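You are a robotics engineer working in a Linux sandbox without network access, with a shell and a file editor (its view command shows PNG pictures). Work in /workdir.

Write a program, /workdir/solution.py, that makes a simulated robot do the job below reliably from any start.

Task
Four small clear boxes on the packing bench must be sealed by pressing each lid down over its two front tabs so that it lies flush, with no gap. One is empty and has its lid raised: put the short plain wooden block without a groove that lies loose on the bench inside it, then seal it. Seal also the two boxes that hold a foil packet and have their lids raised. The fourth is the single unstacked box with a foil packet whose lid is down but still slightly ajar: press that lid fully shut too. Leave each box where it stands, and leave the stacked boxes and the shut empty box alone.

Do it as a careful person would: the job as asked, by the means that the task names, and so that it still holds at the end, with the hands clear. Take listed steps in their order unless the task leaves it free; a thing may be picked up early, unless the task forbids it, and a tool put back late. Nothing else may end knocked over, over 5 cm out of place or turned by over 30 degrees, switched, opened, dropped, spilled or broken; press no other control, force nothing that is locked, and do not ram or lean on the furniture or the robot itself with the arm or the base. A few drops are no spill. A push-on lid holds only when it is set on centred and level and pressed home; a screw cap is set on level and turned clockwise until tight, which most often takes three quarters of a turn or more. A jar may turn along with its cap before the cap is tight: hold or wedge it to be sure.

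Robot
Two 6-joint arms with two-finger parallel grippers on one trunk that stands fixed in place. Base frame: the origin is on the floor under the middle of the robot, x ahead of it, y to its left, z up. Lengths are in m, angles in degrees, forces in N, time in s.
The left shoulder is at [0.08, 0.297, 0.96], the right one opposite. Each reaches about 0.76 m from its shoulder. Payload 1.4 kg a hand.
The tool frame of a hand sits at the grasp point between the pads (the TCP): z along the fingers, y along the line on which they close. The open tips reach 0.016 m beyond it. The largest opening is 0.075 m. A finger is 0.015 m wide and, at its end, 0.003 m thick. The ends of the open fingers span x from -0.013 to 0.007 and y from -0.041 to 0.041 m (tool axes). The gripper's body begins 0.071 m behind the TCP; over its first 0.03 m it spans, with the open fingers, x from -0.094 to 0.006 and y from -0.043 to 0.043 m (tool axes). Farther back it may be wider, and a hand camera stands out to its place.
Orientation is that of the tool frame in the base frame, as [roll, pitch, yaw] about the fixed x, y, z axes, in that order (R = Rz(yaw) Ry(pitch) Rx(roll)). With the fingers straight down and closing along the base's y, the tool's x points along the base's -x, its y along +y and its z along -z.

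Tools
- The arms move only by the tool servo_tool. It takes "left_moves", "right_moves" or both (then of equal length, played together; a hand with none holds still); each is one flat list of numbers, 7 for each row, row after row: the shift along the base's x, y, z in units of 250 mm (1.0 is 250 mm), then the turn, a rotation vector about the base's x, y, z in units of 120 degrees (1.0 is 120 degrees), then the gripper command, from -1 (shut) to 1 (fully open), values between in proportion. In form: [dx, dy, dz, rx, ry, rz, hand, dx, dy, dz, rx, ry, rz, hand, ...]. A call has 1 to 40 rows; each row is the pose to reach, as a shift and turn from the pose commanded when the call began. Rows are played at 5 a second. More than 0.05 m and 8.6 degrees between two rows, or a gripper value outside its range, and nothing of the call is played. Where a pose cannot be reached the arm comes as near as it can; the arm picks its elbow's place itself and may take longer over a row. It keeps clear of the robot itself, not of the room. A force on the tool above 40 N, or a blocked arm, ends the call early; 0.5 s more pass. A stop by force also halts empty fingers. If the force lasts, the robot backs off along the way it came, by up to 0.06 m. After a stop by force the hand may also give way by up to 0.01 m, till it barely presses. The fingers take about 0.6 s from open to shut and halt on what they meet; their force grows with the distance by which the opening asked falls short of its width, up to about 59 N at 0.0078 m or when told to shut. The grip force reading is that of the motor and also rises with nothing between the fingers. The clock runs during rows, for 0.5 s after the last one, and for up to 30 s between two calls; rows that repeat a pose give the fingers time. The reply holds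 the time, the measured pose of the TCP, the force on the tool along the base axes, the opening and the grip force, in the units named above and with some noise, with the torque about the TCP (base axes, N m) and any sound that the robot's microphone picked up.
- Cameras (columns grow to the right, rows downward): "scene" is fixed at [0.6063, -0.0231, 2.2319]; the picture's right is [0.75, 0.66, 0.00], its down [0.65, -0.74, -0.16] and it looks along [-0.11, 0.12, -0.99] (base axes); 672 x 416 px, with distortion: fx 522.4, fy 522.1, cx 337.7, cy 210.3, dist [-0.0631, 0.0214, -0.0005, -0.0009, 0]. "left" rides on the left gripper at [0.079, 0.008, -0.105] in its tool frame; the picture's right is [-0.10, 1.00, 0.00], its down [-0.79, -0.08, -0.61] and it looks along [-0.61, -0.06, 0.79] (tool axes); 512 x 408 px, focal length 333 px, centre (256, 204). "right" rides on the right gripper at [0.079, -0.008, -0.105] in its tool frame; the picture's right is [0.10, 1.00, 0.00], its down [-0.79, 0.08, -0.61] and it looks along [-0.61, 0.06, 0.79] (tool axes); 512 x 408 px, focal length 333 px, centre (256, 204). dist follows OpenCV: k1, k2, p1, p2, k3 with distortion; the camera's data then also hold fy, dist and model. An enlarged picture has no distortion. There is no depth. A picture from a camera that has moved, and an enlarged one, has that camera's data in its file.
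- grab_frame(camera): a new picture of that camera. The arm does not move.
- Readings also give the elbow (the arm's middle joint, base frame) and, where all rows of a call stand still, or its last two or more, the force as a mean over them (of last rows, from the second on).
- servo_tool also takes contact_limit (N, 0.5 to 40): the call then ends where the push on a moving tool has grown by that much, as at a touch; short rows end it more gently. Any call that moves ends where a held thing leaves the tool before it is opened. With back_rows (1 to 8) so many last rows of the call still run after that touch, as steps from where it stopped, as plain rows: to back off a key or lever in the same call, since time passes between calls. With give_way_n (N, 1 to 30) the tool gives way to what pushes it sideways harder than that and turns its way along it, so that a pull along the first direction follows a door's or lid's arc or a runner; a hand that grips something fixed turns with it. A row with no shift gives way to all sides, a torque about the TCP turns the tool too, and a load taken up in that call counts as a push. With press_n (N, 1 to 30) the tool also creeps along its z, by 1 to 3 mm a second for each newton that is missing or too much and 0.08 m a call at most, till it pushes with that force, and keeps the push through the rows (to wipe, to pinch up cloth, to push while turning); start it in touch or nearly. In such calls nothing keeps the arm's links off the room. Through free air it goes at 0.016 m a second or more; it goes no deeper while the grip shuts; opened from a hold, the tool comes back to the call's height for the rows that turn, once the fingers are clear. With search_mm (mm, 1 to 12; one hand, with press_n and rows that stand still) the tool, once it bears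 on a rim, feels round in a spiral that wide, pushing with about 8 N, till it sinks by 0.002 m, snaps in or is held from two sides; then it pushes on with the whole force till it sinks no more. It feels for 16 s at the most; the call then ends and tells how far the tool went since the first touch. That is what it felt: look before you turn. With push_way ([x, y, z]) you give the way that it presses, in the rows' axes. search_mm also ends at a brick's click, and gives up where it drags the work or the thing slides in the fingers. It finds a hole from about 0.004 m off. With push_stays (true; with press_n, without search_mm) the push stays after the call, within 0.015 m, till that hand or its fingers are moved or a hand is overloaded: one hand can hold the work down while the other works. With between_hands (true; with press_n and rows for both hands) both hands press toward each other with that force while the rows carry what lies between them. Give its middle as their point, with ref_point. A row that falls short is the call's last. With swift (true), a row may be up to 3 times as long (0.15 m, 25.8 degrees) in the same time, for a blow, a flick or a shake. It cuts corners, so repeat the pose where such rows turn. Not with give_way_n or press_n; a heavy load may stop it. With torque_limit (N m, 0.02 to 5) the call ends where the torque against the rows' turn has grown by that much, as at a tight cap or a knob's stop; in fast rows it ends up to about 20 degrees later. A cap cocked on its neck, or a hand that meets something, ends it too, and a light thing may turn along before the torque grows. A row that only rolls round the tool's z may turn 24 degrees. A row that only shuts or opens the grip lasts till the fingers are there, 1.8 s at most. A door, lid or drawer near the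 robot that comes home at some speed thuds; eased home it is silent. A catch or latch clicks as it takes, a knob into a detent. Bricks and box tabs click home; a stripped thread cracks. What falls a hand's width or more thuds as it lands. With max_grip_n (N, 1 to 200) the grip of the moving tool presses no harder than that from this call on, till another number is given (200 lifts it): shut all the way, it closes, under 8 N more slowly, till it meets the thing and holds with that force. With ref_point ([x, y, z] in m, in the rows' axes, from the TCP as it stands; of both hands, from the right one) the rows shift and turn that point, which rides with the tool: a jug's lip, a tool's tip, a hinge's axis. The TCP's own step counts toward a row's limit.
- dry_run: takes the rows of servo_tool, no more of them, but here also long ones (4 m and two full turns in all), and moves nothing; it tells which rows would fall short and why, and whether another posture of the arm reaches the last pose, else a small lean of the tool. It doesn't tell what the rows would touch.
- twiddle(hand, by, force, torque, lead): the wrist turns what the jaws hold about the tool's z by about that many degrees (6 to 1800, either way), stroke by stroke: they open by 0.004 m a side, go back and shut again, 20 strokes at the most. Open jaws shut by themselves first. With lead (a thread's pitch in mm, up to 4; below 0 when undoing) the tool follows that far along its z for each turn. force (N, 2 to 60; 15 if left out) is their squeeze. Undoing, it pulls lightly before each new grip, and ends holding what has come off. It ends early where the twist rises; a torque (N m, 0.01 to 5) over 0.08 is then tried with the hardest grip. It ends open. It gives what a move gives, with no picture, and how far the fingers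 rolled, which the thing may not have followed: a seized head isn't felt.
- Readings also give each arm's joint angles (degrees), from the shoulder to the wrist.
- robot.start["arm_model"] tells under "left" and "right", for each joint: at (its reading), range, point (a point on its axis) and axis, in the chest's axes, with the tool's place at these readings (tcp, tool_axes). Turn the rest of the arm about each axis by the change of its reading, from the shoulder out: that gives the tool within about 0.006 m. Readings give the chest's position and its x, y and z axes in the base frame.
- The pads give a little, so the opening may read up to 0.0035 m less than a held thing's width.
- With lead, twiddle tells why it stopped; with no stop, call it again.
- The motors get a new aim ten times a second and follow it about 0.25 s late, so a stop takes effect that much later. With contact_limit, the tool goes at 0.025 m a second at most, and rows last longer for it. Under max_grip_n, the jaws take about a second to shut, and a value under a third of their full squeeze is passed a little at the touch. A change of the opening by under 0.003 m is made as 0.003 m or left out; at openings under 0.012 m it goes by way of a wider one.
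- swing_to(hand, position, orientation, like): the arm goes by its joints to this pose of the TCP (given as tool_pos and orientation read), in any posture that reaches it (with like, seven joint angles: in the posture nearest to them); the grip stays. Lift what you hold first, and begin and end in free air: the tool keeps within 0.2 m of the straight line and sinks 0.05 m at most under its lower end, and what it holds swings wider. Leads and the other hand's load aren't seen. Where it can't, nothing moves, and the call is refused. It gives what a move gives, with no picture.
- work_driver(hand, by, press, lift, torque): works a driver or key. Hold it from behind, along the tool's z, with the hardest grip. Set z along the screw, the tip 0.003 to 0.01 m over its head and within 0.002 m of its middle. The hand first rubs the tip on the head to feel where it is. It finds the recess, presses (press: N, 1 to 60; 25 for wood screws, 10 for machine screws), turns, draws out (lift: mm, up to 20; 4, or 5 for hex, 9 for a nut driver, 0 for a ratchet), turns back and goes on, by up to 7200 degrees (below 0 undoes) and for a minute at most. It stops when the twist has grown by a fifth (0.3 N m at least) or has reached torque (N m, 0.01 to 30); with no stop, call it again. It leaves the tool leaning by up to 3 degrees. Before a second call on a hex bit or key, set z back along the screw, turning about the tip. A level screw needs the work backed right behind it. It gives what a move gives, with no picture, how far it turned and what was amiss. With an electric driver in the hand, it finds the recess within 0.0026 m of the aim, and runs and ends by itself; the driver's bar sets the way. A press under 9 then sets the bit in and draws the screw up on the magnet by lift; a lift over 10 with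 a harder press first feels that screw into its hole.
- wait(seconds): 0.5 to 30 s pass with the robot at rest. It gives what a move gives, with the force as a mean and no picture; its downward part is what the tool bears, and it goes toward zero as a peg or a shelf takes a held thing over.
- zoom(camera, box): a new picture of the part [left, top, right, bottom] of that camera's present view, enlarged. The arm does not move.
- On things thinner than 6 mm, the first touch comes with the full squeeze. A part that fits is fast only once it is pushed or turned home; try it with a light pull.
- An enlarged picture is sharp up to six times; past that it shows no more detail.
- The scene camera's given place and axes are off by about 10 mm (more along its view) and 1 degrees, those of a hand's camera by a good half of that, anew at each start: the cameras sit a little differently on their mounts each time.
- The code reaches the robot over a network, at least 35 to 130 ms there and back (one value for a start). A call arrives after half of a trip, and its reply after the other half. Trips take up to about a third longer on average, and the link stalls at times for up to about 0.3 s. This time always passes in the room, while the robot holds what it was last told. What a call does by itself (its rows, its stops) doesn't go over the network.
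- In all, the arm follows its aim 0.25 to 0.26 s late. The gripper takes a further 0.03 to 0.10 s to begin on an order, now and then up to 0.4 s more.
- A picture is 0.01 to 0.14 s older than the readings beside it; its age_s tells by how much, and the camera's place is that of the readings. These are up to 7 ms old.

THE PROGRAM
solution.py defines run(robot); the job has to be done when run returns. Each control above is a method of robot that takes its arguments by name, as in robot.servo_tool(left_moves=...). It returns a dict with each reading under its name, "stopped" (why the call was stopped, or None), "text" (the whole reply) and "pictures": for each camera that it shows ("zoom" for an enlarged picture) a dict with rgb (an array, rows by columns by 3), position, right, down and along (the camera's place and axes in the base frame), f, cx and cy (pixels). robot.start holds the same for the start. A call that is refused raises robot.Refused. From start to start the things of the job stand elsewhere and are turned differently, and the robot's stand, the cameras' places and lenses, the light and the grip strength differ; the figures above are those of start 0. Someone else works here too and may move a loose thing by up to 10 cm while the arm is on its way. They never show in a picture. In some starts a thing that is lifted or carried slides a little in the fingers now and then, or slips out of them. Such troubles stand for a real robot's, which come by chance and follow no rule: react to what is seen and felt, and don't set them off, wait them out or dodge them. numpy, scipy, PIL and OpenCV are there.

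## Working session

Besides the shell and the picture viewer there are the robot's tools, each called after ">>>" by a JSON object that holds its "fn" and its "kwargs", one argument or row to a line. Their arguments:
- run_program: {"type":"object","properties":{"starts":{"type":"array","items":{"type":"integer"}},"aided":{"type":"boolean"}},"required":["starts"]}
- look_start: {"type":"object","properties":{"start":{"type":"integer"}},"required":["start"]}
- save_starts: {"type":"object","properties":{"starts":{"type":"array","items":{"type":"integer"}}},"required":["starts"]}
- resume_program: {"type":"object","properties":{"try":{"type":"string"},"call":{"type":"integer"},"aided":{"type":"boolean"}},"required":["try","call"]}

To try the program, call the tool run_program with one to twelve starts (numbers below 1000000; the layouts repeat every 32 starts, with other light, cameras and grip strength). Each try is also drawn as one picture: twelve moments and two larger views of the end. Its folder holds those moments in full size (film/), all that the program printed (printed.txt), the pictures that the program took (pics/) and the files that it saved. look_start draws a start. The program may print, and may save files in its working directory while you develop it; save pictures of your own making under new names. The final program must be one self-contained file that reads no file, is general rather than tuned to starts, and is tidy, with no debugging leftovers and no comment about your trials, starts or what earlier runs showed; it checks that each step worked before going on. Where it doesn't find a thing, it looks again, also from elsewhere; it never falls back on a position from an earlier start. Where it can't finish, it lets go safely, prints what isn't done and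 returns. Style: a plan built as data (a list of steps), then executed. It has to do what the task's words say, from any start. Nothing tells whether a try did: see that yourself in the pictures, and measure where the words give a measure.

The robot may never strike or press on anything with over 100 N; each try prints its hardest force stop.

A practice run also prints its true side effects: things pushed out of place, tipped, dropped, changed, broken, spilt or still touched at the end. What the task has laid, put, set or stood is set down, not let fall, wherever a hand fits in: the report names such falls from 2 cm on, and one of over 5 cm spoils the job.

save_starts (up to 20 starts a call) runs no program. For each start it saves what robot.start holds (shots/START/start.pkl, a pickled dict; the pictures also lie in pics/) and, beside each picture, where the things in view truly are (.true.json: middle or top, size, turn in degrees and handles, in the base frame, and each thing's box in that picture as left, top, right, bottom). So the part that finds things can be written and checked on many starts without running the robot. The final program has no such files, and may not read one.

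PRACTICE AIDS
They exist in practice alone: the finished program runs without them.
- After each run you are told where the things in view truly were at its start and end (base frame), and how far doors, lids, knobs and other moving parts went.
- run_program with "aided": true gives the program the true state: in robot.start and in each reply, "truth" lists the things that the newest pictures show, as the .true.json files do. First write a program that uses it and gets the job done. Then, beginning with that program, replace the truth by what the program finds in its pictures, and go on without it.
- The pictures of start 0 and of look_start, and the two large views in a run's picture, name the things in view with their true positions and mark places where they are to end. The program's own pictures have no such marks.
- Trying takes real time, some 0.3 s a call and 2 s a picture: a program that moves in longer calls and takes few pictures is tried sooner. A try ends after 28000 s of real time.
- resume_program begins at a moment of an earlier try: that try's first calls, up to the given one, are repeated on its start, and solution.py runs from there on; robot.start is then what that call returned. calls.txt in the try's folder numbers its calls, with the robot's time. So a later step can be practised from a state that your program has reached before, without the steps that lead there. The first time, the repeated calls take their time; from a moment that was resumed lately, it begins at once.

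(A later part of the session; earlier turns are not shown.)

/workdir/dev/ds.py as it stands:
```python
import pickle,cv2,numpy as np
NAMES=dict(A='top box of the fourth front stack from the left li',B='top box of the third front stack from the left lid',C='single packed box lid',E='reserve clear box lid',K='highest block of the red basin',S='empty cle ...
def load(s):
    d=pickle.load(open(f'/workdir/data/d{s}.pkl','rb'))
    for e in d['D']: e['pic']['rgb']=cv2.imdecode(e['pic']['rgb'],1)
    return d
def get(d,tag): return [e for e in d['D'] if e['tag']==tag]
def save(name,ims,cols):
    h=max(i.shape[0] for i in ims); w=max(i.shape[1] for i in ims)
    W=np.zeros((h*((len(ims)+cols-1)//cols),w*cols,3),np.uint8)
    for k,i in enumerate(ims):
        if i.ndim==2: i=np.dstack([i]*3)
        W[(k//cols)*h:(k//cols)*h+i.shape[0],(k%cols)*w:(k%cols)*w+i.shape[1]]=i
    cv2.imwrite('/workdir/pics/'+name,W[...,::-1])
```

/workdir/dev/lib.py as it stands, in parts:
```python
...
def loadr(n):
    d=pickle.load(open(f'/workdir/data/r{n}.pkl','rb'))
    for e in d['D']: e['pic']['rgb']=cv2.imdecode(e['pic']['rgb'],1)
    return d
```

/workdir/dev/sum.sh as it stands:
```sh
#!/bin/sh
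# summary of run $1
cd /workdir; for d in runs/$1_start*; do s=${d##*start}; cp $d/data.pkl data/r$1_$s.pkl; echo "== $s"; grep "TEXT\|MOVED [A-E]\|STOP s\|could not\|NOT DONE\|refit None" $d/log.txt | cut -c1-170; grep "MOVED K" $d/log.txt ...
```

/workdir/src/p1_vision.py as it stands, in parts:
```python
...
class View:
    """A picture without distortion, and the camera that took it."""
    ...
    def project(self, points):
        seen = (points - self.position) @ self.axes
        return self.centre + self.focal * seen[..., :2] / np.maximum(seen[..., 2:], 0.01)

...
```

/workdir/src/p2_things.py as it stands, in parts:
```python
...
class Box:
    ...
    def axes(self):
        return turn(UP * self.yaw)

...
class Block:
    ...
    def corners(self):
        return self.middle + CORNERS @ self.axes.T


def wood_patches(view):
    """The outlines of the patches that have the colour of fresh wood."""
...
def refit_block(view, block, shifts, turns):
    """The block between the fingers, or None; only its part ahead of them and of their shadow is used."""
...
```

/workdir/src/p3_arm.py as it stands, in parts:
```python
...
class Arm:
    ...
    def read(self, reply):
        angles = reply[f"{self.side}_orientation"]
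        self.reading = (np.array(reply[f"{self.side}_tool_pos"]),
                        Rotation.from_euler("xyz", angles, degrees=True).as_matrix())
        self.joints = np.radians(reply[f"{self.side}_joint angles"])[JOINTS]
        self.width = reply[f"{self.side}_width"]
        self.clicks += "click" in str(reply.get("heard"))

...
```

>>> {"fn": "run_program", "kwargs": {
  "starts": [53,118,57,63,32,62],
  "aided": true
}}

```text
start 53: the program ran to its end; ended at 250 s after 147 calls; force stops 1, the hardest at 40 N; side effects: none; picture: runs/017_start53/film.png
truly, at the start (base frame, m): highest block of the red basin middle [0.249, -0.275, 0.771], turned -1.0 degrees; reserve clear box top [0.407, -0.396, 0.763], turned -90.0 degrees; reserve clear box lid middle [0.46, -0.396, 0.841], turned to 85.0 degrees (shut 0.0, open 175.0); top box of the fourth front stack from the left li middle [0.449, 0.044, 0.841], turned to 80.0 degrees (shut 0.0, open 175.0); top box of the third front stack from the left lid middle [0.428, -0.176, 0.841], turned to 80.0 degrees (shut 0.0, open 175.0); single packed box lid middle [0.82, -0.142, 0.801], turned to 3.8 degrees (shut 0.0, open 175.0); boxed foil packet middle [0.376, -0.175, 0.775], turned -90.0 degrees; top box of the third front stack from the left middle [0.376, -0.175, 0.773], turned -90.0 degrees; reserve clear box middle [0.405, -0.396, 0.773], turned -90.0 degrees; used foil sheet middle [0.502, 0.281, 0.777], its own corners [[0.447, 0.332, 0.771], [0.462, 0.211, 0.763], [0.548, 0.232, 0.785], [0.548, 0.349, 0.79]], 100% lying open; used foil sheet middle [0.476, 0.367, 0.761], its own corners [[0.565, 0.409, 0.776], [0.382, 0.391, 0.737], [0.387, 0.325, 0.747], [0.569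, 0.343, 0.788]], 100% lying open; used foil sheet middle [0.557, 0.316, 0.799], its own corners [[0.476, 0.336, 0.771], [0.553, 0.22, 0.803], [0.657, 0.259, 0.807], [0.546, 0.445, 0.814]], 90% lying open; square foil scrap middle [0.506, -0.369, 0.763], its own corners [[0.518, -0.351, 0.76], [0.486, -0.359, 0.76], [0.493, -0.387, 0.764], [0.526, -0.378, 0.765]], 100% lying open; loose foil packet middle [0.533, -0.304, 0.771], turned -1.0 degrees; long foil scrap middle [0.483, 0.129, 0.761], its own corners [[0.47, 0.156, 0.76], [0.473, 0.101, 0.76], [0.496, 0.102, 0.76], [0.492, 0.157, 0.76]], 100% lying open; boxed foil packet middle [0.403, 0.044, 0.775], turned -90.0 degrees
truly, at the end (base frame, m): highest block of the red basin middle [0.423, -0.394, 0.775], turned 103.0 degrees; reserve clear box top [0.407, -0.396, 0.763], turned -90.0 degrees; reserve clear box lid middle [0.405, -0.396, 0.794], turned to -0.0 degrees (shut 0.0, open 175.0); top box of the fourth front stack from the left li middle [0.399, 0.044, 0.794], turned to -0.0 degrees (shut 0.0, open 175.0); top box of the third front stack from the left lid middle [0.377, -0.175, 0.794], turned to -0.0 degrees (shut 0.0, open 175.0); single packed box lid middle [0.824, -0.145, 0.797], turned to -0.0 degrees (shut 0.0, open 175.0)
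truly, parts that move: reserve clear box lid turns from 0 (shut) to 175 (open) degrees: 85 at the start, -0 to 85 on the way, -0 at the end; top box of the fourth front stack from the left li turns from 0 (shut) to 175 (open) degrees: 80 at the start, -0 to 80 on the way, -0 at the end; top box of the third front stack from the left lid turns from 0 (shut) to 175 (open) degrees: 80 at the start, -0 to 80 on the way, -0 at the end; single packed box lid turns from 0 (shut) to 175 (open) degrees: 3.8 at the start, -0 to 3.8 on the way, -0 at the end; large clear box lid turns from 0 (shut) to 175 (open) degrees: -0 at the start, -0 to -0 on the way, -0 at the end; large clear box lid turns from 0 (shut) to 175 (open) degrees: -0 at the start, -0 to -0 on the way, -0 at the end; empty clear box lid turns from 0 (shut) to 175 (open) degrees: 0 at the start, 0 to 0 on the way, 0 at the end; stacked clear box lid turns from 0 (shut) to 175 (open) degrees: -0 at the start, -0 to -0 on the way, -0 at the end
the right arm did not finish its move (stopped in row 5 (right hand): the force on the tool passed its limit at 40 N (the readings are from after the stop); the commanded pose is now the measured one)
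END {'E': (-0.0, 0), 'B': (-0.0, 0), 'A': (-0.0, 0), 'C': (-0.0, 6)}
real 371 cpu 61

start 118: the program ran to its end; ended at 206 s after 120 calls; force stops 0; side effects: none; picture: runs/017_start118/film.png
truly, at the start (base frame, m): highest block of the red basin middle [0.209, -0.25, 0.771], turned 43.0 degrees; reserve clear box top [0.352, -0.156, 0.763], turned -92.0 degrees; reserve clear box lid middle [0.406, -0.158, 0.841], turned to 85.0 degrees (shut 0.0, open 175.0); top box of the fourth front stack from the left li middle [0.405, 0.283, 0.841], turned to 80.0 degrees (shut 0.0, open 175.0); top box of the third front stack from the left lid middle [0.378, 0.063, 0.841], turned to 80.0 degrees (shut 0.0, open 175.0); single packed box lid middle [0.771, 0.088, 0.801], turned to 3.8 degrees (shut 0.0, open 175.0); boxed foil packet middle [0.326, 0.065, 0.775], turned -92.0 degrees; top box of the third front stack from the left middle [0.327, 0.065, 0.773], turned -92.0 degrees; reserve clear box middle [0.35, -0.156, 0.773], turned -92.0 degrees; boxed foil packet middle [0.359, 0.284, 0.775], turned -92.0 degrees; top box of the fourth front stack from the left middle [0.354, 0.284, 0.773], turned -92.0 degrees; square foil scrap middle [0.452, -0.131, 0.763], its own corners [[0.465, -0.114, 0.76], [0.432, -0.122, 0.76], [0.439, -0.149, 0.764], [0.472, -0.141, 0.765]], 100% lying open; loose foil packet middle [0.481, -0.067, 0.771], turned -3.0 degrees; half-round grooved block middle [0.562, -0.233, 0.9], turned 155.0 degrees; blue flowered mat middle [0.542, 0.061, 0.762], its own corners [[0.456, 0.143, 0.762], [0.443, -0.002, 0.762], [0.627, -0.019, 0.762], [0.64, 0.125, 0.762]], 100% lying open; teal flowered mat middle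 [0.548, 0.211, 0.762], its own corners [[0.459, 0.29, 0.762], [0.447, 0.151, 0.762], [0.636, 0.134, 0.762], [0.648, 0.272, 0.762]], 100% lying open
truly, at the end (base frame, m): highest block of the red basin middle [0.362, -0.161, 0.776], turned 100.0 degrees; reserve clear box top [0.357, -0.14, 0.763], turned -66.0 degrees; reserve clear box lid middle [0.356, -0.141, 0.794], turned to -0.0 degrees (shut 0.0, open 175.0); top box of the fourth front stack from the left li middle [0.354, 0.284, 0.794], turned to -0.0 degrees (shut 0.0, open 175.0); top box of the third front stack from the left lid middle [0.328, 0.065, 0.794], turned to -0.0 degrees (shut 0.0, open 175.0); single packed box lid middle [0.776, 0.088, 0.797], turned to -0.0 degrees (shut 0.0, open 175.0)
truly, parts that move: reserve clear box lid turns from 0 (shut) to 175 (open) degrees: 85 at the start, 0 to 85.1 on the way, -0 at the end; top box of the fourth front stack from the left li turns from 0 (shut) to 175 (open) degrees: 80 at the start, -0 to 80 on the way, -0 at the end; top box of the third front stack from the left lid turns from 0 (shut) to 175 (open) degrees: 80 at the start, 0 to 80 on the way, -0 at the end; single packed box lid turns from 0 (shut) to 175 (open) degrees: 3.8 at the start, -0 to 3.8 on the way, -0 at the end; empty clear box lid turns from 0 (shut) to 175 (open) degrees: 0 at the start, 0 to 0 on the way, 0 at the end; stacked clear box lid turns from 0 (shut) to 175 (open) degrees: -0 at the start, -0 to -0 on the way, -0 at the end; stacked clear box lid turns from 0 (shut) to 175 (open) degrees: -0 at the start, -0 to -0 on the way, -0 at the end; stacked clear box lid turns from 0 (shut) to 175 (open) degrees: -0 at the start, -0 to -0 on the way, -0 at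 the end
END {'E': (-0.0, 39), 'B': (-0.0, 0), 'A': (-0.0, 0), 'C': (-0.0, 5)}
real 304 cpu 32

start 57: the program ran to its end; ended at 248 s after 151 calls; force stops 0; side effects: none; picture: runs/017_start57/film.png
truly, at the start (base frame, m): highest block of the red basin middle [0.223, -0.079, 0.771], turned -2.0 degrees; reserve clear box top [0.337, -0.151, 0.763], turned -94.0 degrees; reserve clear box lid middle [0.391, -0.155, 0.841], turned to 85.0 degrees (shut 0.0, open 175.0); top box of the fourth front stack from the left li middle [0.404, 0.285, 0.841], turned to 80.0 degrees (shut 0.0, open 175.0); top box of the third front stack from the left lid middle [0.37, 0.067, 0.841], turned to 80.0 degrees (shut 0.0, open 175.0); single packed box lid middle [0.764, 0.079, 0.801], turned to 3.8 degrees (shut 0.0, open 175.0); boxed foil packet middle [0.319, 0.07, 0.775], turned -94.0 degrees; top box of the third front stack from the left middle [0.319, 0.07, 0.773], turned -94.0 degrees; reserve clear box middle [0.335, -0.151, 0.773], turned -94.0 degrees; boxed foil packet middle [0.358, 0.288, 0.775], turned -94.0 degrees; top box of the fourth front stack from the left middle [0.353, 0.288, 0.773], turned -94.0 degrees; square foil scrap middle [0.437, -0.13, 0.763], its own corners [[0.451, -0.113, 0.76], [0.418, -0.12, 0.76], [0.424, -0.147, 0.764], [0.457, -0.14, 0.765]], 100% lying open; loose foil packet middle [0.469, -0.067, 0.771], turned -5.0 degrees; half-round grooved block middle [0.544, -0.235, 0.9], turned 153.0 degrees; grooved block middle [0.558, -0.208, 0.869], turned -6.0 degrees; teal flowered mat middle [0.545, 0.209, 0.762], its own corners [[0.458, 0.291, 0.762], [0.442, 0.153, 0.762], [0.631, 0.129, 0.762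], [0.647, 0.267, 0.762]], 100% lying open
truly, at the end (base frame, m): highest block of the red basin middle [0.341, -0.173, 0.775], turned -102.0 degrees; reserve clear box top [0.336, -0.18, 0.763], turned -102.0 degrees; reserve clear box lid middle [0.335, -0.18, 0.794], turned to -0.0 degrees (shut 0.0, open 175.0); top box of the fourth front stack from the left li middle [0.354, 0.288, 0.794], turned to -0.0 degrees (shut 0.0, open 175.0); top box of the third front stack from the left lid middle [0.32, 0.07, 0.794], turned to -0.0 degrees (shut 0.0, open 175.0); single packed box lid middle [0.772, 0.077, 0.797], turned to -0.0 degrees (shut 0.0, open 175.0); grooved block middle [0.502, -0.435, 0.885], turned -114.0 degrees
truly, parts that move: reserve clear box lid turns from 0 (shut) to 175 (open) degrees: 85 at the start, -0 to 90.2 on the way, -0 at the end; top box of the fourth front stack from the left li turns from 0 (shut) to 175 (open) degrees: 80 at the start, -0 to 80 on the way, -0 at the end; top box of the third front stack from the left lid turns from 0 (shut) to 175 (open) degrees: 80 at the start, -0 to 80 on the way, -0 at the end; single packed box lid turns from 0 (shut) to 175 (open) degrees: 3.8 at the start, -0 to 3.8 on the way, -0 at the end; empty clear box lid turns from 0 (shut) to 175 (open) degrees: 0 at the start, 0 to 0 on the way, 0 at the end; stacked clear box lid turns from 0 (shut) to 175 (open) degrees: -0 at the start, -0 to -0 on the way, -0 at the end; stacked clear box lid turns from 0 (shut) to 175 (open) degrees: -0 at the start, -0 to -0 on the way, -0 at the end; stacked clear box lid turns from 0 (shut) to 175 (open) degrees: -0 at the start, -0 to -0 on the way, -0 at the end
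could not put the block into the empty box: the box does not seem to be where it was
END {'E': (-0.0, 36), 'B': (-0.0, 0), 'A': (-0.0, 0), 'C': (-0.0, 8)}
real 449 cpu 38

start 63: the program ran to its end; ended at 284 s after 152 calls; force stops 0; side effects: none; picture: runs/017_start63/film.png
truly, at the start (base frame, m): highest block of the red basin middle [0.279, -0.013, 0.771], turned 109.0 degrees; reserve clear box top [0.325, -0.227, 0.763], turned -129.0 degrees; reserve clear box lid middle [0.367, -0.261, 0.841], turned to 85.0 degrees (shut 0.0, open 175.0); top box of the fourth front stack from the left li middle [0.634, 0.089, 0.841], turned to 80.0 degrees (shut 0.0, open 175.0); top box of the third front stack from the left lid middle [0.479, -0.069, 0.841], turned to 80.0 degrees (shut 0.0, open 175.0); single packed box lid middle [0.807, -0.288, 0.801], turned to 3.8 degrees (shut 0.0, open 175.0); half-round grooved block middle [0.445, -0.416, 0.9], turned 118.0 degrees; reserve clear box middle [0.324, -0.226, 0.773], turned -129.0 degrees; half-round grooved block middle [0.353, -0.464, 0.9], turned -140.0 degrees; grooved block middle [0.353, -0.457, 0.883], turned -135.0 degrees; half-round grooved block middle [0.424, -0.437, 0.882], turned 106.0 degrees; grooved block middle [0.473, -0.401, 0.869], turned -41.0 degrees; grooved block middle [0.475, -0.423, 0.895], turned -63.0 degrees; square foil scrap middle [0.42, -0.268, 0.763], its own corners [[0.441, -0.262, 0.76], [0.41, -0.248, 0.76], [0.398, -0.274, 0.764], [0.43, -0.288, 0.765]], 100% lying open; boxed foil packet middle [0.439, -0.036, 0.775], turned -129.0 degrees; grooved block middle [0.428, -0.454, 0.865], turned -57.0 degrees
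truly, at the end (base frame, m): highest block of the red basin middle [0.331, -0.242, 0.775], turned 53.0 degrees; reserve clear box top [0.325, -0.227, 0.763], turned -129.0 degrees; reserve clear box lid middle [0.324, -0.226, 0.794], turned to -0.0 degrees (shut 0.0, open 175.0); top box of the fourth front stack from the left li middle [0.594, 0.121, 0.794], turned to -0.0 degrees (shut 0.0, open 175.0); top box of the third front stack from the left lid middle [0.44, -0.037, 0.794], turned to -0.0 degrees (shut 0.0, open 175.0); single packed box lid middle [0.811, -0.293, 0.797], turned to -0.0 degrees (shut 0.0, open 175.0); grooved block middle [0.295, -0.554, 0.885], turned -149.0 degrees; half-round grooved block middle [0.302, -0.585, 0.887], turned -137.0 degrees; grooved block middle [0.251, -0.629, 0.847], turned 112.0 degrees; half-round grooved block middle [0.296, -0.635, 0.894], turned -143.0 degrees; grooved block middle [0.3, -0.627, 0.878], turned -137.0 degrees; half-round grooved block middle [0.297, -0.614, 0.848], turned -50.0 degrees; grooved block middle [0.316, -0.651, 0.881], turned -137.0 degrees; half-round grooved block middle [0.339, -0.553, 0.877], turned -109.0 degrees; half-round grooved block middle [0.353, -0.464, 0.9], turned -140.0 degrees; grooved block middle [0.331, -0.577, 0.847], turned -40.0 degrees
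truly, parts that move: reserve clear box lid turns from 0 (shut) to 175 (open) degrees: 85 at the start, -0 to 85 on the way, -0 at the end; top box of the fourth front stack from the left li turns from 0 (shut) to 175 (open) degrees: 80 at the start, -0 to 80 on the way, -0 at the end; top box of the third front stack from the left lid turns from 0 (shut) to 175 (open) degrees: 80 at the start, -0 to 80 on the way, -0 at the end; single packed box lid turns from 0 (shut) to 175 (open) degrees: 3.8 at the start, -0 to 3.8 on the way, -0 at the end; empty clear box lid turns from 0 (shut) to 175 (open) degrees: 0 at the start, 0 to 0 on the way, 0 at the end; stacked clear box lid turns from 0 (shut) to 175 (open) degrees: -0 at the start, -0 to -0 on the way, -0 at the end; stacked clear box lid turns from 0 (shut) to 175 (open) degrees: -0 at the start, -0 to -0 on the way, -0 at the end; stacked clear box lid turns from 0 (shut) to 175 (open) degrees: -0 at the start, -0 to -0 on the way, -0 at the end
END {'E': (-0.0, 0), 'B': (-0.0, 0), 'A': (-0.0, 0), 'C': (-0.0, 8)}
real 455 cpu 64

start 32: the program ran to its end; ended at 263 s after 156 calls; force stops 0; side effects: none; picture: runs/017_start32/film.png
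truly, at the start (base frame, m): highest block of the red basin middle [0.498, -0.137, 0.771], turned -40.0 degrees; reserve clear box top [0.676, -0.028, 0.763], turned -41.0 degrees; reserve clear box lid middle [0.711, 0.013, 0.841], turned to 85.0 degrees (shut 0.0, open 175.0); top box of the fourth front stack from the left li middle [0.368, 0.288, 0.841], turned to 80.0 degrees (shut 0.0, open 175.0); top box of the third front stack from the left lid middle [0.521, 0.13, 0.841], turned to 80.0 degrees (shut 0.0, open 175.0); single packed box lid middle [0.749, 0.452, 0.801], turned to 3.8 degrees (shut 0.0, open 175.0); boxed foil packet middle [0.338, 0.253, 0.775], turned -41.0 degrees; top box of the fourth front stack from the left middle [0.334, 0.249, 0.773], turned -41.0 degrees; long foil scrap middle [0.324, 0.368, 0.761], its own corners [[0.295, 0.376, 0.76], [0.34, 0.343, 0.76], [0.353, 0.361, 0.76], [0.309, 0.394, 0.76]], 100% lying open; empty clear box lid middle [0.405, 0.439, 0.794], turned to 0.0 degrees (shut 0.0, open 175.0); boxed foil packet middle [0.488, 0.09, 0.775], turned -41.0 degrees; top box of the third front stack from the left middle [0.488, 0.091, 0.773], turned -41.0 degrees; empty clear box middle [0.405, 0.439, 0.774], turned -132.0 degrees; teal flowered mat middle [0.513, 0.355, 0.762], its own corners [[0.396, 0.335, 0.762], [0.496, 0.238, 0.762], [0.628, 0.375, 0.762], [0.528, 0.471, 0.762]], 100% lying open; used foil sheet middle [0.22, 0.481, 0.777], its own corners [[0.145, 0.472, 0.771], [0.248, 0.406, 0.763], [0.288, 0.485, 0.785], [0.198, 0.56, 0.79]], 100% lying open; used foil sheet middle [0.335, 0.548, 0.821], its own corners [[0.311, 0.505, 0.824], [0.371, 0.543, 0.828], [0.364, 0.599, 0.83], [0.291, 0.546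, 0.822]], 100% lying open
truly, at the end (base frame, m): highest block of the red basin middle [0.686, -0.016, 0.775], turned 137.0 degrees; reserve clear box top [0.677, -0.028, 0.763], turned -40.0 degrees; reserve clear box lid middle [0.676, -0.029, 0.794], turned to -0.0 degrees (shut 0.0, open 175.0); top box of the fourth front stack from the left li middle [0.335, 0.25, 0.794], turned to -0.0 degrees (shut 0.0, open 175.0); top box of the third front stack from the left lid middle [0.488, 0.091, 0.794], turned to -0.0 degrees (shut 0.0, open 175.0); single packed box lid middle [0.755, 0.463, 0.797], turned to -0.0 degrees (shut 0.0, open 175.0); used foil sheet middle [0.125, 0.63, 0.799], its own corners [[0.119, 0.575, 0.799], [0.181, 0.631, 0.805], [0.141, 0.692, 0.788], [0.046, 0.616, 0.796]], 96% lying open; used foil sheet middle [0.229, 0.545, 0.799], its own corners [[0.162, 0.496, 0.771], [0.3, 0.481, 0.803], [0.337, 0.586, 0.807], [0.124, 0.621, 0.814]], 90% lying open; crumpled foil wad middle [0.091, 0.62, 0.772], turned -41.0 degrees; used foil sheet middle [0.254, 0.59, 0.813], its own corners [[0.16, 0.575, 0.805], [0.338, 0.552, 0.812], [0.358, 0.611, 0.816], [0.153, 0.637, 0.811]], 99% lying open; used foil sheet middle [0.093, 0.675, 0.786], its own corners [[0.095, 0.618, 0.81], [0.157, 0.676, 0.797], [0.105, 0.76, 0.784], [0.006, 0.666, 0.787]], 92% lying open; used foil sheet middle [0.138, 0.517, 0.761], its own corners [[0.163, 0.612, 0.776], [0.059, 0.461, 0.737], [0.113, 0.421, 0.747], [0.216, 0.572, 0.788]], 100% lying open; long dark foil sheet across the heap's middle middle [0.269, 0.634, 0.819], its own corners [[0.148, 0.633, 0.816], [0.358, 0.569, 0.812], [0.399, 0.641, 0.816], [0.163, 0.697, 0.832]], 92% lying open; used foil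 sheet middle [0.22, 0.481, 0.777], its own corners [[0.145, 0.472, 0.771], [0.248, 0.406, 0.763], [0.288, 0.485, 0.785], [0.198, 0.56, 0.79]], 100% lying open; used foil sheet middle [0.335, 0.548, 0.821], its own corners [[0.311, 0.505, 0.824], [0.371, 0.543, 0.828], [0.364, 0.599, 0.83], [0.291, 0.546, 0.822]], 100% lying open; used foil sheet middle [0.199, 0.755, 0.793], its own corners [[0.141, 0.654, 0.806], [0.304, 0.777, 0.815], [0.221, 0.826, 0.775], [0.126, 0.764, 0.792]], 89% lying open
truly, parts that move: reserve clear box lid turns from 0 (shut) to 175 (open) degrees: 85 at the start, -0 to 85 on the way, -0 at the end; top box of the fourth front stack from the left li turns from 0 (shut) to 175 (open) degrees: 80 at the start, -0 to 80 on the way, -0 at the end; top box of the third front stack from the left lid turns from 0 (shut) to 175 (open) degrees: 80 at the start, -0 to 80 on the way, -0 at the end; single packed box lid turns from 0 (shut) to 175 (open) degrees: 3.8 at the start, -0 to 3.8 on the way, -0 at the end; empty clear box lid turns from 0 (shut) to 175 (open) degrees: 0 at the start, 0 to 0 on the way, 0 at the end; stacked clear box lid turns from 0 (shut) to 175 (open) degrees: -0 at the start, -0 to -0 on the way, -0 at the end; stacked clear box lid turns from 0 (shut) to 175 (open) degrees: -0 at the start, -0 to -0 on the way, -0 at the end; stacked clear box lid turns from 0 (shut) to 175 (open) degrees: -0 at the start, -0 to -0 on the way, -0 at the end
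could not lower the lid of the empty box: the box does not seem to be where it was
END {'E': (-0.0, 1), 'B': (-0.0, 0), 'A': (-0.0, 0), 'C': (-0.0, 14)}
real 389 cpu 40

start 62: the program ran to its end; ended at 222 s after 122 calls; force stops 1, the hardest at 40 N; side effects: none; picture: runs/017_start62/film.png
truly, at the start (base frame, m): highest block of the red basin middle [0.458, -0.065, 0.771], turned -34.0 degrees; reserve clear box top [0.654, -0.044, 0.763], turned -52.0 degrees; reserve clear box lid middle [0.696, -0.011, 0.841], turned to 85.0 degrees (shut 0.0, open 175.0); top box of the fourth front stack from the left li middle [0.398, 0.302, 0.841], turned to 80.0 degrees (shut 0.0, open 175.0); top box of the third front stack from the left lid middle [0.537, 0.13, 0.841], turned to 80.0 degrees (shut 0.0, open 175.0); single packed box lid middle [0.793, 0.43, 0.801], turned to 3.8 degrees (shut 0.0, open 175.0); boxed foil packet middle [0.365, 0.27, 0.775], turned -46.0 degrees; top box of the fourth front stack from the left middle [0.361, 0.266, 0.773], turned -46.0 degrees; long foil scrap middle [0.362, 0.386, 0.761], its own corners [[0.334, 0.395, 0.76], [0.375, 0.359, 0.76], [0.39, 0.376, 0.76], [0.349, 0.413, 0.76]], 100% lying open; boxed foil packet middle [0.5, 0.094, 0.775], turned -46.0 degrees; top box of the third front stack from the left middle [0.501, 0.095, 0.773], turned -46.0 degrees; empty clear box lid middle [0.449, 0.448, 0.794], turned to 0.0 degrees (shut 0.0, open 175.0); used foil sheet middle [0.269, 0.507, 0.777], its own corners [[0.193, 0.505, 0.771], [0.29, 0.43, 0.763], [0.336, 0.505, 0.785], [0.254, 0.588, 0.79]], 100% lying open; empty clear box middle [0.449, 0.449, 0.774], turned -137.0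 degrees; teal flowered mat middle [0.549, 0.355, 0.762], its own corners [[0.43, 0.346, 0.762], [0.521, 0.241, 0.762], [0.666, 0.365, 0.762], [0.575, 0.47, 0.762]], 100% lying open; used foil sheet middle [0.389, 0.564, 0.821], its own corners [[0.361, 0.523, 0.824], [0.424, 0.555, 0.828], [0.423, 0.612, 0.83], [0.345, 0.566, 0.822]], 100% lying open
truly, at the end (base frame, m): highest block of the red basin middle [0.675, -0.045, 0.775], turned -53.0 degrees; reserve clear box top [0.658, -0.042, 0.763], turned -52.0 degrees; reserve clear box lid middle [0.657, -0.043, 0.794], turned to -0.0 degrees (shut 0.0, open 175.0); top box of the fourth front stack from the left li middle [0.362, 0.267, 0.794], turned to -0.0 degrees (shut 0.0, open 175.0); top box of the third front stack from the left lid middle [0.501, 0.095, 0.794], turned to -0.0 degrees (shut 0.0, open 175.0); single packed box lid middle [0.799, 0.438, 0.797], turned to -0.0 degrees (shut 0.0, open 175.0); used foil sheet middle [0.187, 0.664, 0.799], its own corners [[0.177, 0.61, 0.799], [0.243, 0.66, 0.805], [0.209, 0.725, 0.788], [0.107, 0.657, 0.796]], 96% lying open; used foil sheet middle [0.19, 0.55, 0.761], its own corners [[0.223, 0.643, 0.776], [0.106, 0.502, 0.737], [0.156, 0.457, 0.747], [0.273, 0.598, 0.788]], 100% lying open; used foil sheet middle [0.284, 0.571, 0.799], its own corners [[0.212, 0.528, 0.771], [0.348, 0.5, 0.803], [0.395, 0.601, 0.807], [0.185, 0.655, 0.814]], 90% lying open; used foil sheet middle [0.16, 0.711, 0.786], its own corners [[0.157, 0.655, 0.81], [0.223, 0.707, 0.797], [0.179, 0.796, 0.784], [0.072, 0.711, 0.787]], 92% lying open; used foil sheet middle [0.09, 0.741, 0.782], its own corners [[0.092, 0.799, 0.77], [0.033, 0.733, 0.795], [0.085, 0.682, 0.781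], [0.148, 0.749, 0.767]], 100% lying open; used foil sheet middle [0.269, 0.507, 0.777], its own corners [[0.193, 0.505, 0.771], [0.29, 0.43, 0.763], [0.336, 0.505, 0.785], [0.254, 0.588, 0.79]], 100% lying open; used foil sheet middle [0.04, 0.751, 0.788], its own corners [[-0.05, 0.742, 0.816], [0.073, 0.685, 0.77], [0.125, 0.763, 0.766], [0.007, 0.814, 0.775]], 89% lying open; used foil sheet middle [0.312, 0.613, 0.813], its own corners [[0.217, 0.606, 0.805], [0.393, 0.568, 0.812], [0.418, 0.624, 0.816], [0.216, 0.668, 0.811]], 99% lying open; long dark foil sheet across the heap's middle middle [0.331, 0.655, 0.819], its own corners [[0.21, 0.665, 0.816], [0.413, 0.582, 0.812], [0.461, 0.651, 0.816], [0.231, 0.728, 0.832]], 92% lying open; used foil sheet middle [0.126, 0.81, 0.789], its own corners [[0.047, 0.785, 0.788], [0.207, 0.807, 0.778], [0.205, 0.835, 0.787], [0.045, 0.814, 0.78]], 91% lying open
truly, parts that move: reserve clear box lid turns from 0 (shut) to 175 (open) degrees: 85 at the start, -0 to 85 on the way, -0 at the end; top box of the fourth front stack from the left li turns from 0 (shut) to 175 (open) degrees: 80 at the start, -0 to 80 on the way, -0 at the end; top box of the third front stack from the left lid turns from 0 (shut) to 175 (open) degrees: 80 at the start, -0 to 80 on the way, -0 at the end; single packed box lid turns from 0 (shut) to 175 (open) degrees: 3.8 at the start, -0 to 3.8 on the way, -0 at the end; empty clear box lid turns from 0 (shut) to 175 (open) degrees: 0 at the start, 0 to 0 on the way, 0 at the end; stacked clear box lid turns from 0 (shut) to 175 (open) degrees: -0 at the start, -0 to -0 on the way, -0 at the end; stacked clear box lid turns from 0 (shut) to 175 (open) degrees: -0 at the start, -0 to -0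 on the way, -0 at the end; stacked clear box lid turns from 0 (shut) to 175 (open) degrees: -0 at the start, -0 to -0 on the way, -0 at the end
the left arm did not finish its move (stopped in row 4 (left hand): the force on the tool passed its limit at 40 N (the readings are from after the stop); the commanded pose is now the measured one)
END {'E': (-0.0, 3), 'B': (-0.0, 0), 'A': (-0.0, 0), 'C': (-0.0, 10)}
real 315 cpu 30
```

```bash
cd /workdir && dev/sum.sh 017; for s in 118 57; do echo == $s; sed -n '/done: look/,/done: put/p' runs/017_start$s/log.txt | grep -v "refit\|MOVED K" | cut -c1-140 | head -34; done
```

```text
== 118
 42.2    MOVED E [22 57  0] z 0.787
 47.7    MOVED E [-13 -12   0] z 0.787
 49.3    MOVED E [-9 -6  0] z 0.787
195.3    MOVED C [5 0 0] z 0.79
37.9:0.774 39.2:0.799 42.2:0.803 43.4:0.8 46.1:0.793 47.7:0.787 49.3:0.776 
E 0.45(-0.005) E 0.15(-0.013) E 0.32(-0.013) E 0.45(-0.007) E 0.38(0.047) B 0.38(-0.002) B 0.30(0.057) A 0.35(0.002) A 0.30(0.055) C 0.31(0.068) 
E:84.1 E:84.8 E:3.8 E:0.0 B:3.8 B:0.0 A:3.8 A:3.1 A:-0.0 C:-0.0 pushes 5
== 32
 57.0    MOVED E [-4 -1  0] z 0.787
 84.6 >> could not lower the lid of the empty box: the box does not seem to be where it was
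148.9    MOVED E [4 2 0] z 0.787
251.8    MOVED C [3 3 0] z 0.79
254.3    MOVED C [ 3 10  0] z 0.79
38.3:0.771 39.8:0.812 48.6:0.822 50.0:0.822 51.3:0.808 52.5:0.796 53.8:0.782 55.4:0.775 57.0:0.775 148.9:0.775 
E 0.36(0.008) E 0.42(-0.001) E 0.34(-0.001) E 0.40(-0.008) E 0.38(0.062) B 0.35(-0.002) B 0.33(0.052) A 0.34(-0.002) A 0.31(0.047) C 0.31(0.060) 
E:3.8 E:-0.0 B:3.8 B:3.1 B:-0.0 A:3.8 A:-0.0 C:-0.0 pushes 5
== 53
145.4    HEARD click STOP stopped in row 5 (right hand): the force on the tool passed its limit at 40 N (the readings are from after the stop); the commanded pose is now 
239.6    MOVED C [ 4 -5  0] z 0.79
95.3:0.813 100.5:0.818 101.9:0.807 103.1:0.795 104.2:0.785 105.8:0.775 
E 0.43(0.003) E 0.45(-0.000) E 0.37(0.059) B 0.40(0.000) B 0.34(0.049) A 0.34(0.001) A 0.31(0.055) C 0.33(0.052) 
E:3.8 E:3.1 E:-0.0 B:3.8 B:-0.0 A:3.8 A:-0.0 C:-0.0 pushes 4
== 57
 40.1    MOVED E [ -1 -36   0] z 0.787
 50.5 >> could not put the block into the empty box: the box does not seem to be where it was
237.6    MOVED C [ 8 -2  1] z 0.791
36.6:0.816 40.1:0.817 43.6:0.821 45.0:0.802 46.2:0.784 47.4:0.772 84.0:0.813 88.4:0.816 89.7:0.805 90.9:0.792 92.1:0.779 93.6:0.775 
E 0.45(-0.001) E 0.49(0.000) E 0.49(-0.004) E 0.39(0.069) B 0.36(0.001) B 0.34(0.064) A 0.34(0.000) A 0.35(0.060) C 0.34(0.057) 
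E:90.1 E:3.8 E:-0.0 B:3.8 B:3.0 B:-0.0 A:3.8 A:-0.0 C:-0.0 pushes 6
== 62
110.3    MOVED E [3 2 0] z 0.787
193.3    HEARD click STOP stopped in row 4 (left hand): the force on the tool passed its limit at 40 N (the readings are from after the stop); the commanded pose is now t
212.8    MOVED C [5 9 0] z 0.79
34.9:0.771 36.4:0.812 39.7:0.822 41.0:0.802 42.2:0.798 43.3:0.786 44.9:0.775 107.9:0.775 
E 0.33(-0.003) E 0.35(-0.005) E 0.37(-0.002) E 0.19(0.049) B 0.39(0.004) B 0.29(0.054) A 0.35(-0.009) A 0.29(0.057) C 0.29(0.054) 
E:3.8 E:-0.0 B:3.8 B:-0.0 A:3.8 A:-0.0 C:-0.0 pushes 4
== 63
274.7    MOVED C [ 1 -8  0] z 0.79
109.8:0.809 113.3:0.814 114.5:0.81 115.7:0.792 116.8:0.781 118.2:0.775 
E 0.39(-0.010) E 0.42(-0.010) E 0.31(0.038) B 0.27(0.000) B 0.29(0.063) A 0.32(0.003) A 0.25(0.047) C 0.31(0.043) 
E:3.8 E:3.1 E:-0.0 B:3.8 B:-0.0 A:3.8 A:2.4 A:-0.0 C:-0.0 pushes 4
== 118
 10.4 >> done: look over the bench
 20.8 fit E tint -0.005 0.45 d [ 2 26  2] [ 1.2 -1.2  1.7] lid 84.2 dist 0.28 dep 68
 20.8   insp right err (array([  3, -10,   0]), 0.6, 85.0) dq [-0.5  0.1  0.7  0.6  0.7  1. ] [  3 -12   3] mount [-10   4   8]
 20.8 blocks []
 26.0 blocks [([-3, -14, -6], 0.2, 0.4)]
 31.1 blocks [([-7, -11, -4], 0.5, 0.2)]
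 33.8   edge right [ 0.222 -0.266  0.802] off [ 1 -1  0] [ 0.1 -0.6 -0.1] tilt 30 lag [ 0.9  0.7  0.3 -0.5 -0.5  1. ] F [-0.3, -0.3, 1.5]
 35.0   edge right [ 0.22  -0.258  0.79 ] off [0 2 1] [-0.1 -0.  -0. ] tilt 30 lag [ 0.3  0.9  0.3 -0.5 -0.4  0.3] F [0.1, -0.9, 1.5]
 36.1   edge right [ 0.219 -0.253  0.782] off [ 0 -2  5] [-0.3  0.3 -0.5] tilt 30 lag [ 0.7  1.9  0.5 -1.9 -0.6  0.1] F [0.8, -3.0, 8.8]
 37.9 held [22 -1 11] change [ 4 -1  1] [-0.   3.7 -0. ] misfit 0.8 w 0.0259
 39.2 held [11 -1 16] change [-11   0   4] [-0.   3.2 -0. ] misfit 0.6 w 0.0239
 42.2    MOVED E [22 57  0] z 0.787
 42.2 held [10 -1 19] change [0 0 3] [ 0.   1.3 -0. ] misfit 0.6 w 0.0239
 43.4   edge right [ 0.342 -0.159  0.825] off [-1  0  2] [-0.6 -0.2  0.2] tilt 17 lag [-0.4  0.1  0.3 -1.5 -0.8 -0.7] F [0.3, 1.8, 3.3]
 44.7   edge right [ 0.342 -0.159  0.809] off [ 2  3 15] [ 0.5 -0.8  0.5] tilt 17 lag [-0.6  2.5  1.2 -3.9 -0.8 -0.5] F [-5.4, -0.4, 13.0]
 46.1    LID E 84.9 -> 84.1
 46.1   edge right [ 0.342 -0.159  0.797] off [22 11 10] [ 2.5 -5.4  0.8] tilt 17 lag [-0.4  3.1  1.5  2.5 -1.6  0.9] F [-2.6, 1.1, 14.6]
 47.7    MOVED E [-13 -12   0] z 0.787
 47.7    LID E 84.1 -> 84.8
 49.3    MOVED E [-9 -6  0] z 0.787
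 55.7 fit E tint -0.013 0.15 d [ 4 25 -6] [-0.2 -0.3 23.1] lid 86.9 dist 0.28 dep 69
 55.7 fit E tint -0.013 0.32 d [ 6 15 -2] [-0.7 -0.9 25.7] lid 3.8 dist 0.28 dep 69
 61.2 fit E tint -0.007 0.45 d [ 7 16  1] [-0.2 -0.1 25.8] lid 84.0 dist 0.28 dep 69
 61.2   insp right err (array([  3, -17,   1]), 0.2, 85.1) dq [-0.6  0.2  0.8  0.5  0.6  1.2] [  0 -19   3] mount [-10   4   8]
 61.2 blocks [([146, 116, -18], 70.5, 6.6), ([9, -13, -8], 0.5, 1.0)]
 61.2 >> done: put the block into the empty box
== 57
 10.3 >> done: look over the bench
 21.3 fit E tint -0.001 0.45 d [ 7 28  4] [ 4.  -0.5  5.2] lid 84.2 dist 0.29 dep 68
 21.3   insp right err (array([-8, -3,  1]), -0.2, 85.0) dq [-1.2  0.1  1.   0.9  3.1  3.2] [-7  3  4] mount [-3  4  8]
 21.3 blocks []
 25.7 blocks [([-8, 4, -4], -0.1, 0.3)]
 28.9 blocks [([-9, 1, -3], 0.1, 0.1)]
 31.5   edge right [ 0.214 -0.078  0.804] off [0 1 0] [ 0.1 -0.4  0.1] tilt 10 lag [-0.3  1.3 -0.6  0.2  0.3 -0.3] F [-1.1, 0.5, 1.4]
 32.7   edge right [ 0.215 -0.078  0.789] off [-1 -1 -1] [-0.6  0.4  0. ] tilt 10 lag [-0.4  0.9 -0.4 -0.2  0.1 -0.5] F [-0.9, -0.1, 1.9]
 33.6   edge right [ 0.217 -0.078  0.779] off [ 2 -1  0] [-0.1  0.1 -0.2] tilt 10 lag [-0.1  0.7 -0.2 -0.4  0.1 -0.3] F [-1.8, -1.8, 1.7]
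 35.3 held [ 5  0 11] change [4 0 0] [ 0.  -1.1 -0. ] misfit 0.3 w 0.0242
 36.6 held [ 5  0 10] change [ 0  0 -1] [-0. -4.  0.] misfit 0.1 w 0.0242
 40.1    MOVED E [ -1 -36   0] z 0.787
 40.1    LID E 85.0 -> 90.1
 45.0   edge right [ 0.22  -0.078  0.807] off [2 1 2] [ 0.4 -0.1 -0. ] tilt 10 lag [ 0.2  1.1 -0.4  0.3  0.2 -0.4] F [-1.0, 0.6, 0.7]
 46.2   edge right [ 0.22  -0.078  0.791] off [0 0 0] [-0.1  0.2  0.2] tilt 10 lag [ 0.1  0.9 -0.2  0.   0.3 -0.2] F [-0.6, -0.2, 1.8]
 47.4   edge right [ 0.22  -0.078  0.779] off [1 0 1] [-0.1  0.1  0.2] tilt 10 lag [ 0.2  0.7  0.3 -0.5  0.2  0.1] F [0.2, 0.4, 1.3]
 50.5 >> could not put the block into the empty box: the box does not seem to be where it was
 57.6 box ? [0.546 0.339 0.787] 84.0 3.8 0.94 False 0.00
 57.6 box E [ 0.333 -0.185  0.798] -12.6 89.9 0.94 False 0.02
 57.6 box C [0.762 0.068 0.787] -9.0 3.8 0.87 True 0.00
 57.6 box B [0.318 0.065 0.792] -4.5 80.8 0.86 True 0.00
 57.6 box A [0.356 0.282 0.793] -4.5 80.5 0.77 True 0.02
 57.6 box ? [0.316 0.637 0.787] 0.0 3.8 0.35 False 0.26
 57.6 box ? [0.318 0.74  0.783] -0.5 85.7 0.19 False 0.65
 57.6 blocks [([-10, -5, -3], -0.6, 0.4), ([165, -676, 2], -86.1, 1.3)]
 68.2 fit E tint 0.000 0.49 d [0 2 1] [ 0.3 -0.3  0.8] lid 89.0 dist 0.28 dep 67
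 68.2   insp right err (array([-8, -5,  0]), -0.6, 90.1) dq [-1.3  0.1  1.1  1.   3.2  3.5] [-6  4  4] mount [-3  4  9]
 68.2 blocks []
 72.7 blocks [([-8, 0, -5], 0.1, 0.3)]
 75.9 blocks [([-11, -2, -3], 0.1, 0.2)]
 78.5   edge right [ 0.24  -0.079  0.804] off [ 0  0 -1] [ 0.  -0.4  0. ] tilt 20 lag [ 0.   0.9  0.1  0.  -0.4 -0.2] F [0.0, -0.8, 1.6]
 79.7   edge right [ 0.239 -0.079  0.789] off [-1 -1  0] [-0.2  0.2  0.1] tilt 20 lag [ 0.   0.9 -0.  -0.2 -0.5 -0.1] F [1.1, 1.2, 0.1]
 80.8   edge right [ 0.238 -0.079  0.779] off [ 0 -1  1] [-0.3  0.2 -0. ] tilt 20 lag [ 0.1  0.9  0.  -0.5 -0.6 -0.1] F [2.2, 0.4, 1.1]
 82.7 held [17  0 16] change [-1  0 -2] [0.  0.5 0. ] misfit 0.2 w 0.0242
```

```bash
cd /workdir && cat > dev/t_ref.py <<'E'
exec(open('/workdir/dev/lib.py').read())
ims=[]
for n in sys.argv[1:]:
  d=loadr(n)
  for e in get(d,'refit')[:4]:
    v=View(e['pic']); im=v.rgb.copy()
    for p in wood_patches(v): cv2.polylines(im,[np.int32(p)],True,(255,0,0),1)
    b=refit_block(v,Block(**e['block']),*e['args'])
    if b:
        for p in v.project(b.corners): cv2.circle(im,tuple(int(x) for x in p),2,(0,0,255),-1)
        print(n,b.middle,'low %.3f'%b.corners[:,2].min(),'long',b.axes[:,0])
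    for p in v.project(Block(**e['block']).corners): cv2.circle(im,tuple(int(x) for x in p),2,(0,255,0),-1)
    ims.append(im)
save('m0.png',ims,4)
E
python3 dev/t_ref.py 017_118 017_57; grep "MOVED K" runs/017_start118/log.txt; for s in 53 63; do sed -n '1,/done: look/p' runs/017_start$s/log.txt | grep "box [A-E]\|blocks \[(" | cut -c1-150 | head -24; done
```

```text
017_118 [ 0.198 -0.263  0.766] low 0.755 long [ 0.72   0.694 -0.   ]
017_118 [ 0.196 -0.263  0.78 ] low 0.760 long [ 0.71   0.699 -0.081]
017_118 [ 0.207 -0.255  0.807] low 0.786 long [ 0.684  0.72  -0.114]
017_118 [ 0.346 -0.168  0.814] low 0.799 long [ 0.037  0.999 -0.03 ]
017_57 [ 0.212 -0.081  0.769] low 0.758 long [-0.999  0.033  0.   ]
017_57 [ 0.213 -0.078  0.77 ] low 0.758 long [ 0.999 -0.033  0.022]
017_57 [ 0.211 -0.081  0.815] low 0.801 long [ 0.996 -0.032  0.08 ]
017_57 [ 0.212 -0.079  0.77 ] low 0.759 long [-1.     0.023  0.   ]
 37.9    MOVED K [-6  4  3] z 0.774
 39.2    MOVED K [ 2  2 25] z 0.799
 42.2    MOVED K [143  80   4] z 0.803
 43.4    MOVED K [ 0  1 -3] z 0.8
 46.1    MOVED K [23  9 -7] z 0.793
 47.7    MOVED K [-19  -5  -6] z 0.787
 49.3    MOVED K [ 10  -2 -11] z 0.776
  8.4 box E [ 0.407 -0.386  0.798] -1.2 85.1 0.89 False 0.04
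  8.4 box A [0.406 0.053 0.789] -1.3 80.5 0.87 True 0.21
  8.4 box B [ 0.38  -0.167  0.791] -1.1 83.7 0.78 True 0.03
  8.4 box C [ 0.833 -0.146  0.787] -6.0 3.8 0.72 True 0.00
  8.4 blocks [([-2, 7, -2], -1.7, 0.7)]
  8.4 box E [ 0.407 -0.384  0.8  ] -1.3 84.6 0.90 False 0.04
  8.4 box B [ 0.381 -0.166  0.795] -1.1 80.2 0.88 True 0.03
  8.4 box A [0.406 0.053 0.79 ] -1.1 80.5 0.86 True 0.25
  8.4 box C [ 0.833 -0.146  0.787] -6.0 3.8 0.71 True 0.00
  8.4 blocks [([-1, 7, -1], -0.4, 0.4)]
 18.4 blocks [([-57, 931, -10], 70.5, 7.9)]
 24.3 box A [0.408 0.046 0.789] 1.2 80.1 0.35 True 0.32
 24.3 box C [ 0.88  -0.083  0.787] 81.0 3.8 0.34 True 0.39
 30.1 box A [0.303 0.037 0.761] 1.9 77.7 0.27 False 0.00
 30.1 box A [ 0.4   -0.024  0.793] 1.3 80.5 0.23 True 0.09
 30.1 box B [ 0.454 -0.152  0.79 ] 90.3 74.7 0.21 False 0.20
 30.1 box E [ 0.426 -0.416  0.788] -177.7 67.4 0.19 False 0.09
 30.1 blocks [([13, -21, -4], 2.4, 0.4)]
 37.3 box C [ 0.863 -0.147  0.787] -3.0 3.8 0.53 True 0.39
 37.3 box C [ 0.758 -0.139  0.779] -2.8 83.3 0.29 False 0.45
 37.3 box A [0.382 0.077 0.787] 96.0 3.8 0.28 False 0.71
 58.4 box E [ 0.412 -0.405  0.788] -2.7 84.9 0.52 False 0.16
 58.4 box E [ 0.32  -0.4    0.759] -3.2 91.9 0.20 False 0.36
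 64.4 box B [ 0.383 -0.175  0.788] -3.7 78.8 0.45 True 0.11
 10.0 box E [ 0.349 -0.234  0.782] -38.6 85.3 0.90 False 0.03
 10.0 box B [ 0.467 -0.043  0.795] -38.9 77.3 0.87 True 0.01
 10.0 box A [0.619 0.117 0.791] -38.9 77.6 0.80 True 0.00
 10.0 box C [ 0.834 -0.297  0.787] -42.0 3.8 0.66 True 0.14
 10.0 blocks [([22, -5, -2], 0.3, 0.9)]
 10.0 box E [ 0.349 -0.234  0.783] -38.6 84.9 0.90 False 0.03
 10.0 box B [ 0.467 -0.043  0.795] -38.9 77.3 0.88 True 0.01
 10.0 box A [0.619 0.116 0.793] -38.7 78.6 0.84 True 0.00
 10.0 box C [ 0.837 -0.295  0.787] -42.0 3.8 0.69 True 0.16
 10.0 blocks [([23, -6, -3], -0.1, 0.9)]
 19.8 blocks [([122, 457, -14], 30.8, 6.0)]
 25.6 box B [ 0.491 -0.058  0.787] 48.0 3.8 0.40 False 0.44
 25.6 box A [0.575 0.129 0.778] -40.0 80.5 0.25 True 0.01
 25.6 blocks [([126, 413, -15], 21.0, 20.1)]
 31.5 box B [ 0.446 -0.032  0.771] -40.0 90.6 0.56 True 0.02
 31.5 box E [ 0.313 -0.235  0.787] 51.0 3.8 0.39 False 0.00
 31.5 blocks [([2, 8, -14], -1.4, 1.2)]
 39.0 box A [0.594 0.127 0.779] -39.3 82.7 0.69 True 0.08
 39.0 box B [ 0.471 -0.026  0.787] 48.0 3.8 0.29 False 0.61
 50.1 blocks [([577, 622, -15], 27.6, 15.6)]
 60.3 blocks [([106, -763, 0], -40.7, 6.3), ([351, -317, -15], -9.0, 18.8)]
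 66.3 box E [ 0.315 -0.218  0.787] -39.1 88.6 0.69 False 0.44
 66.3 box C [ 0.767 -0.276  0.787] -42.0 3.8 0.53 True 0.05
 66.3 box B [ 0.43  -0.029  0.787] -39.3 83.3 0.53 True 0.27
```

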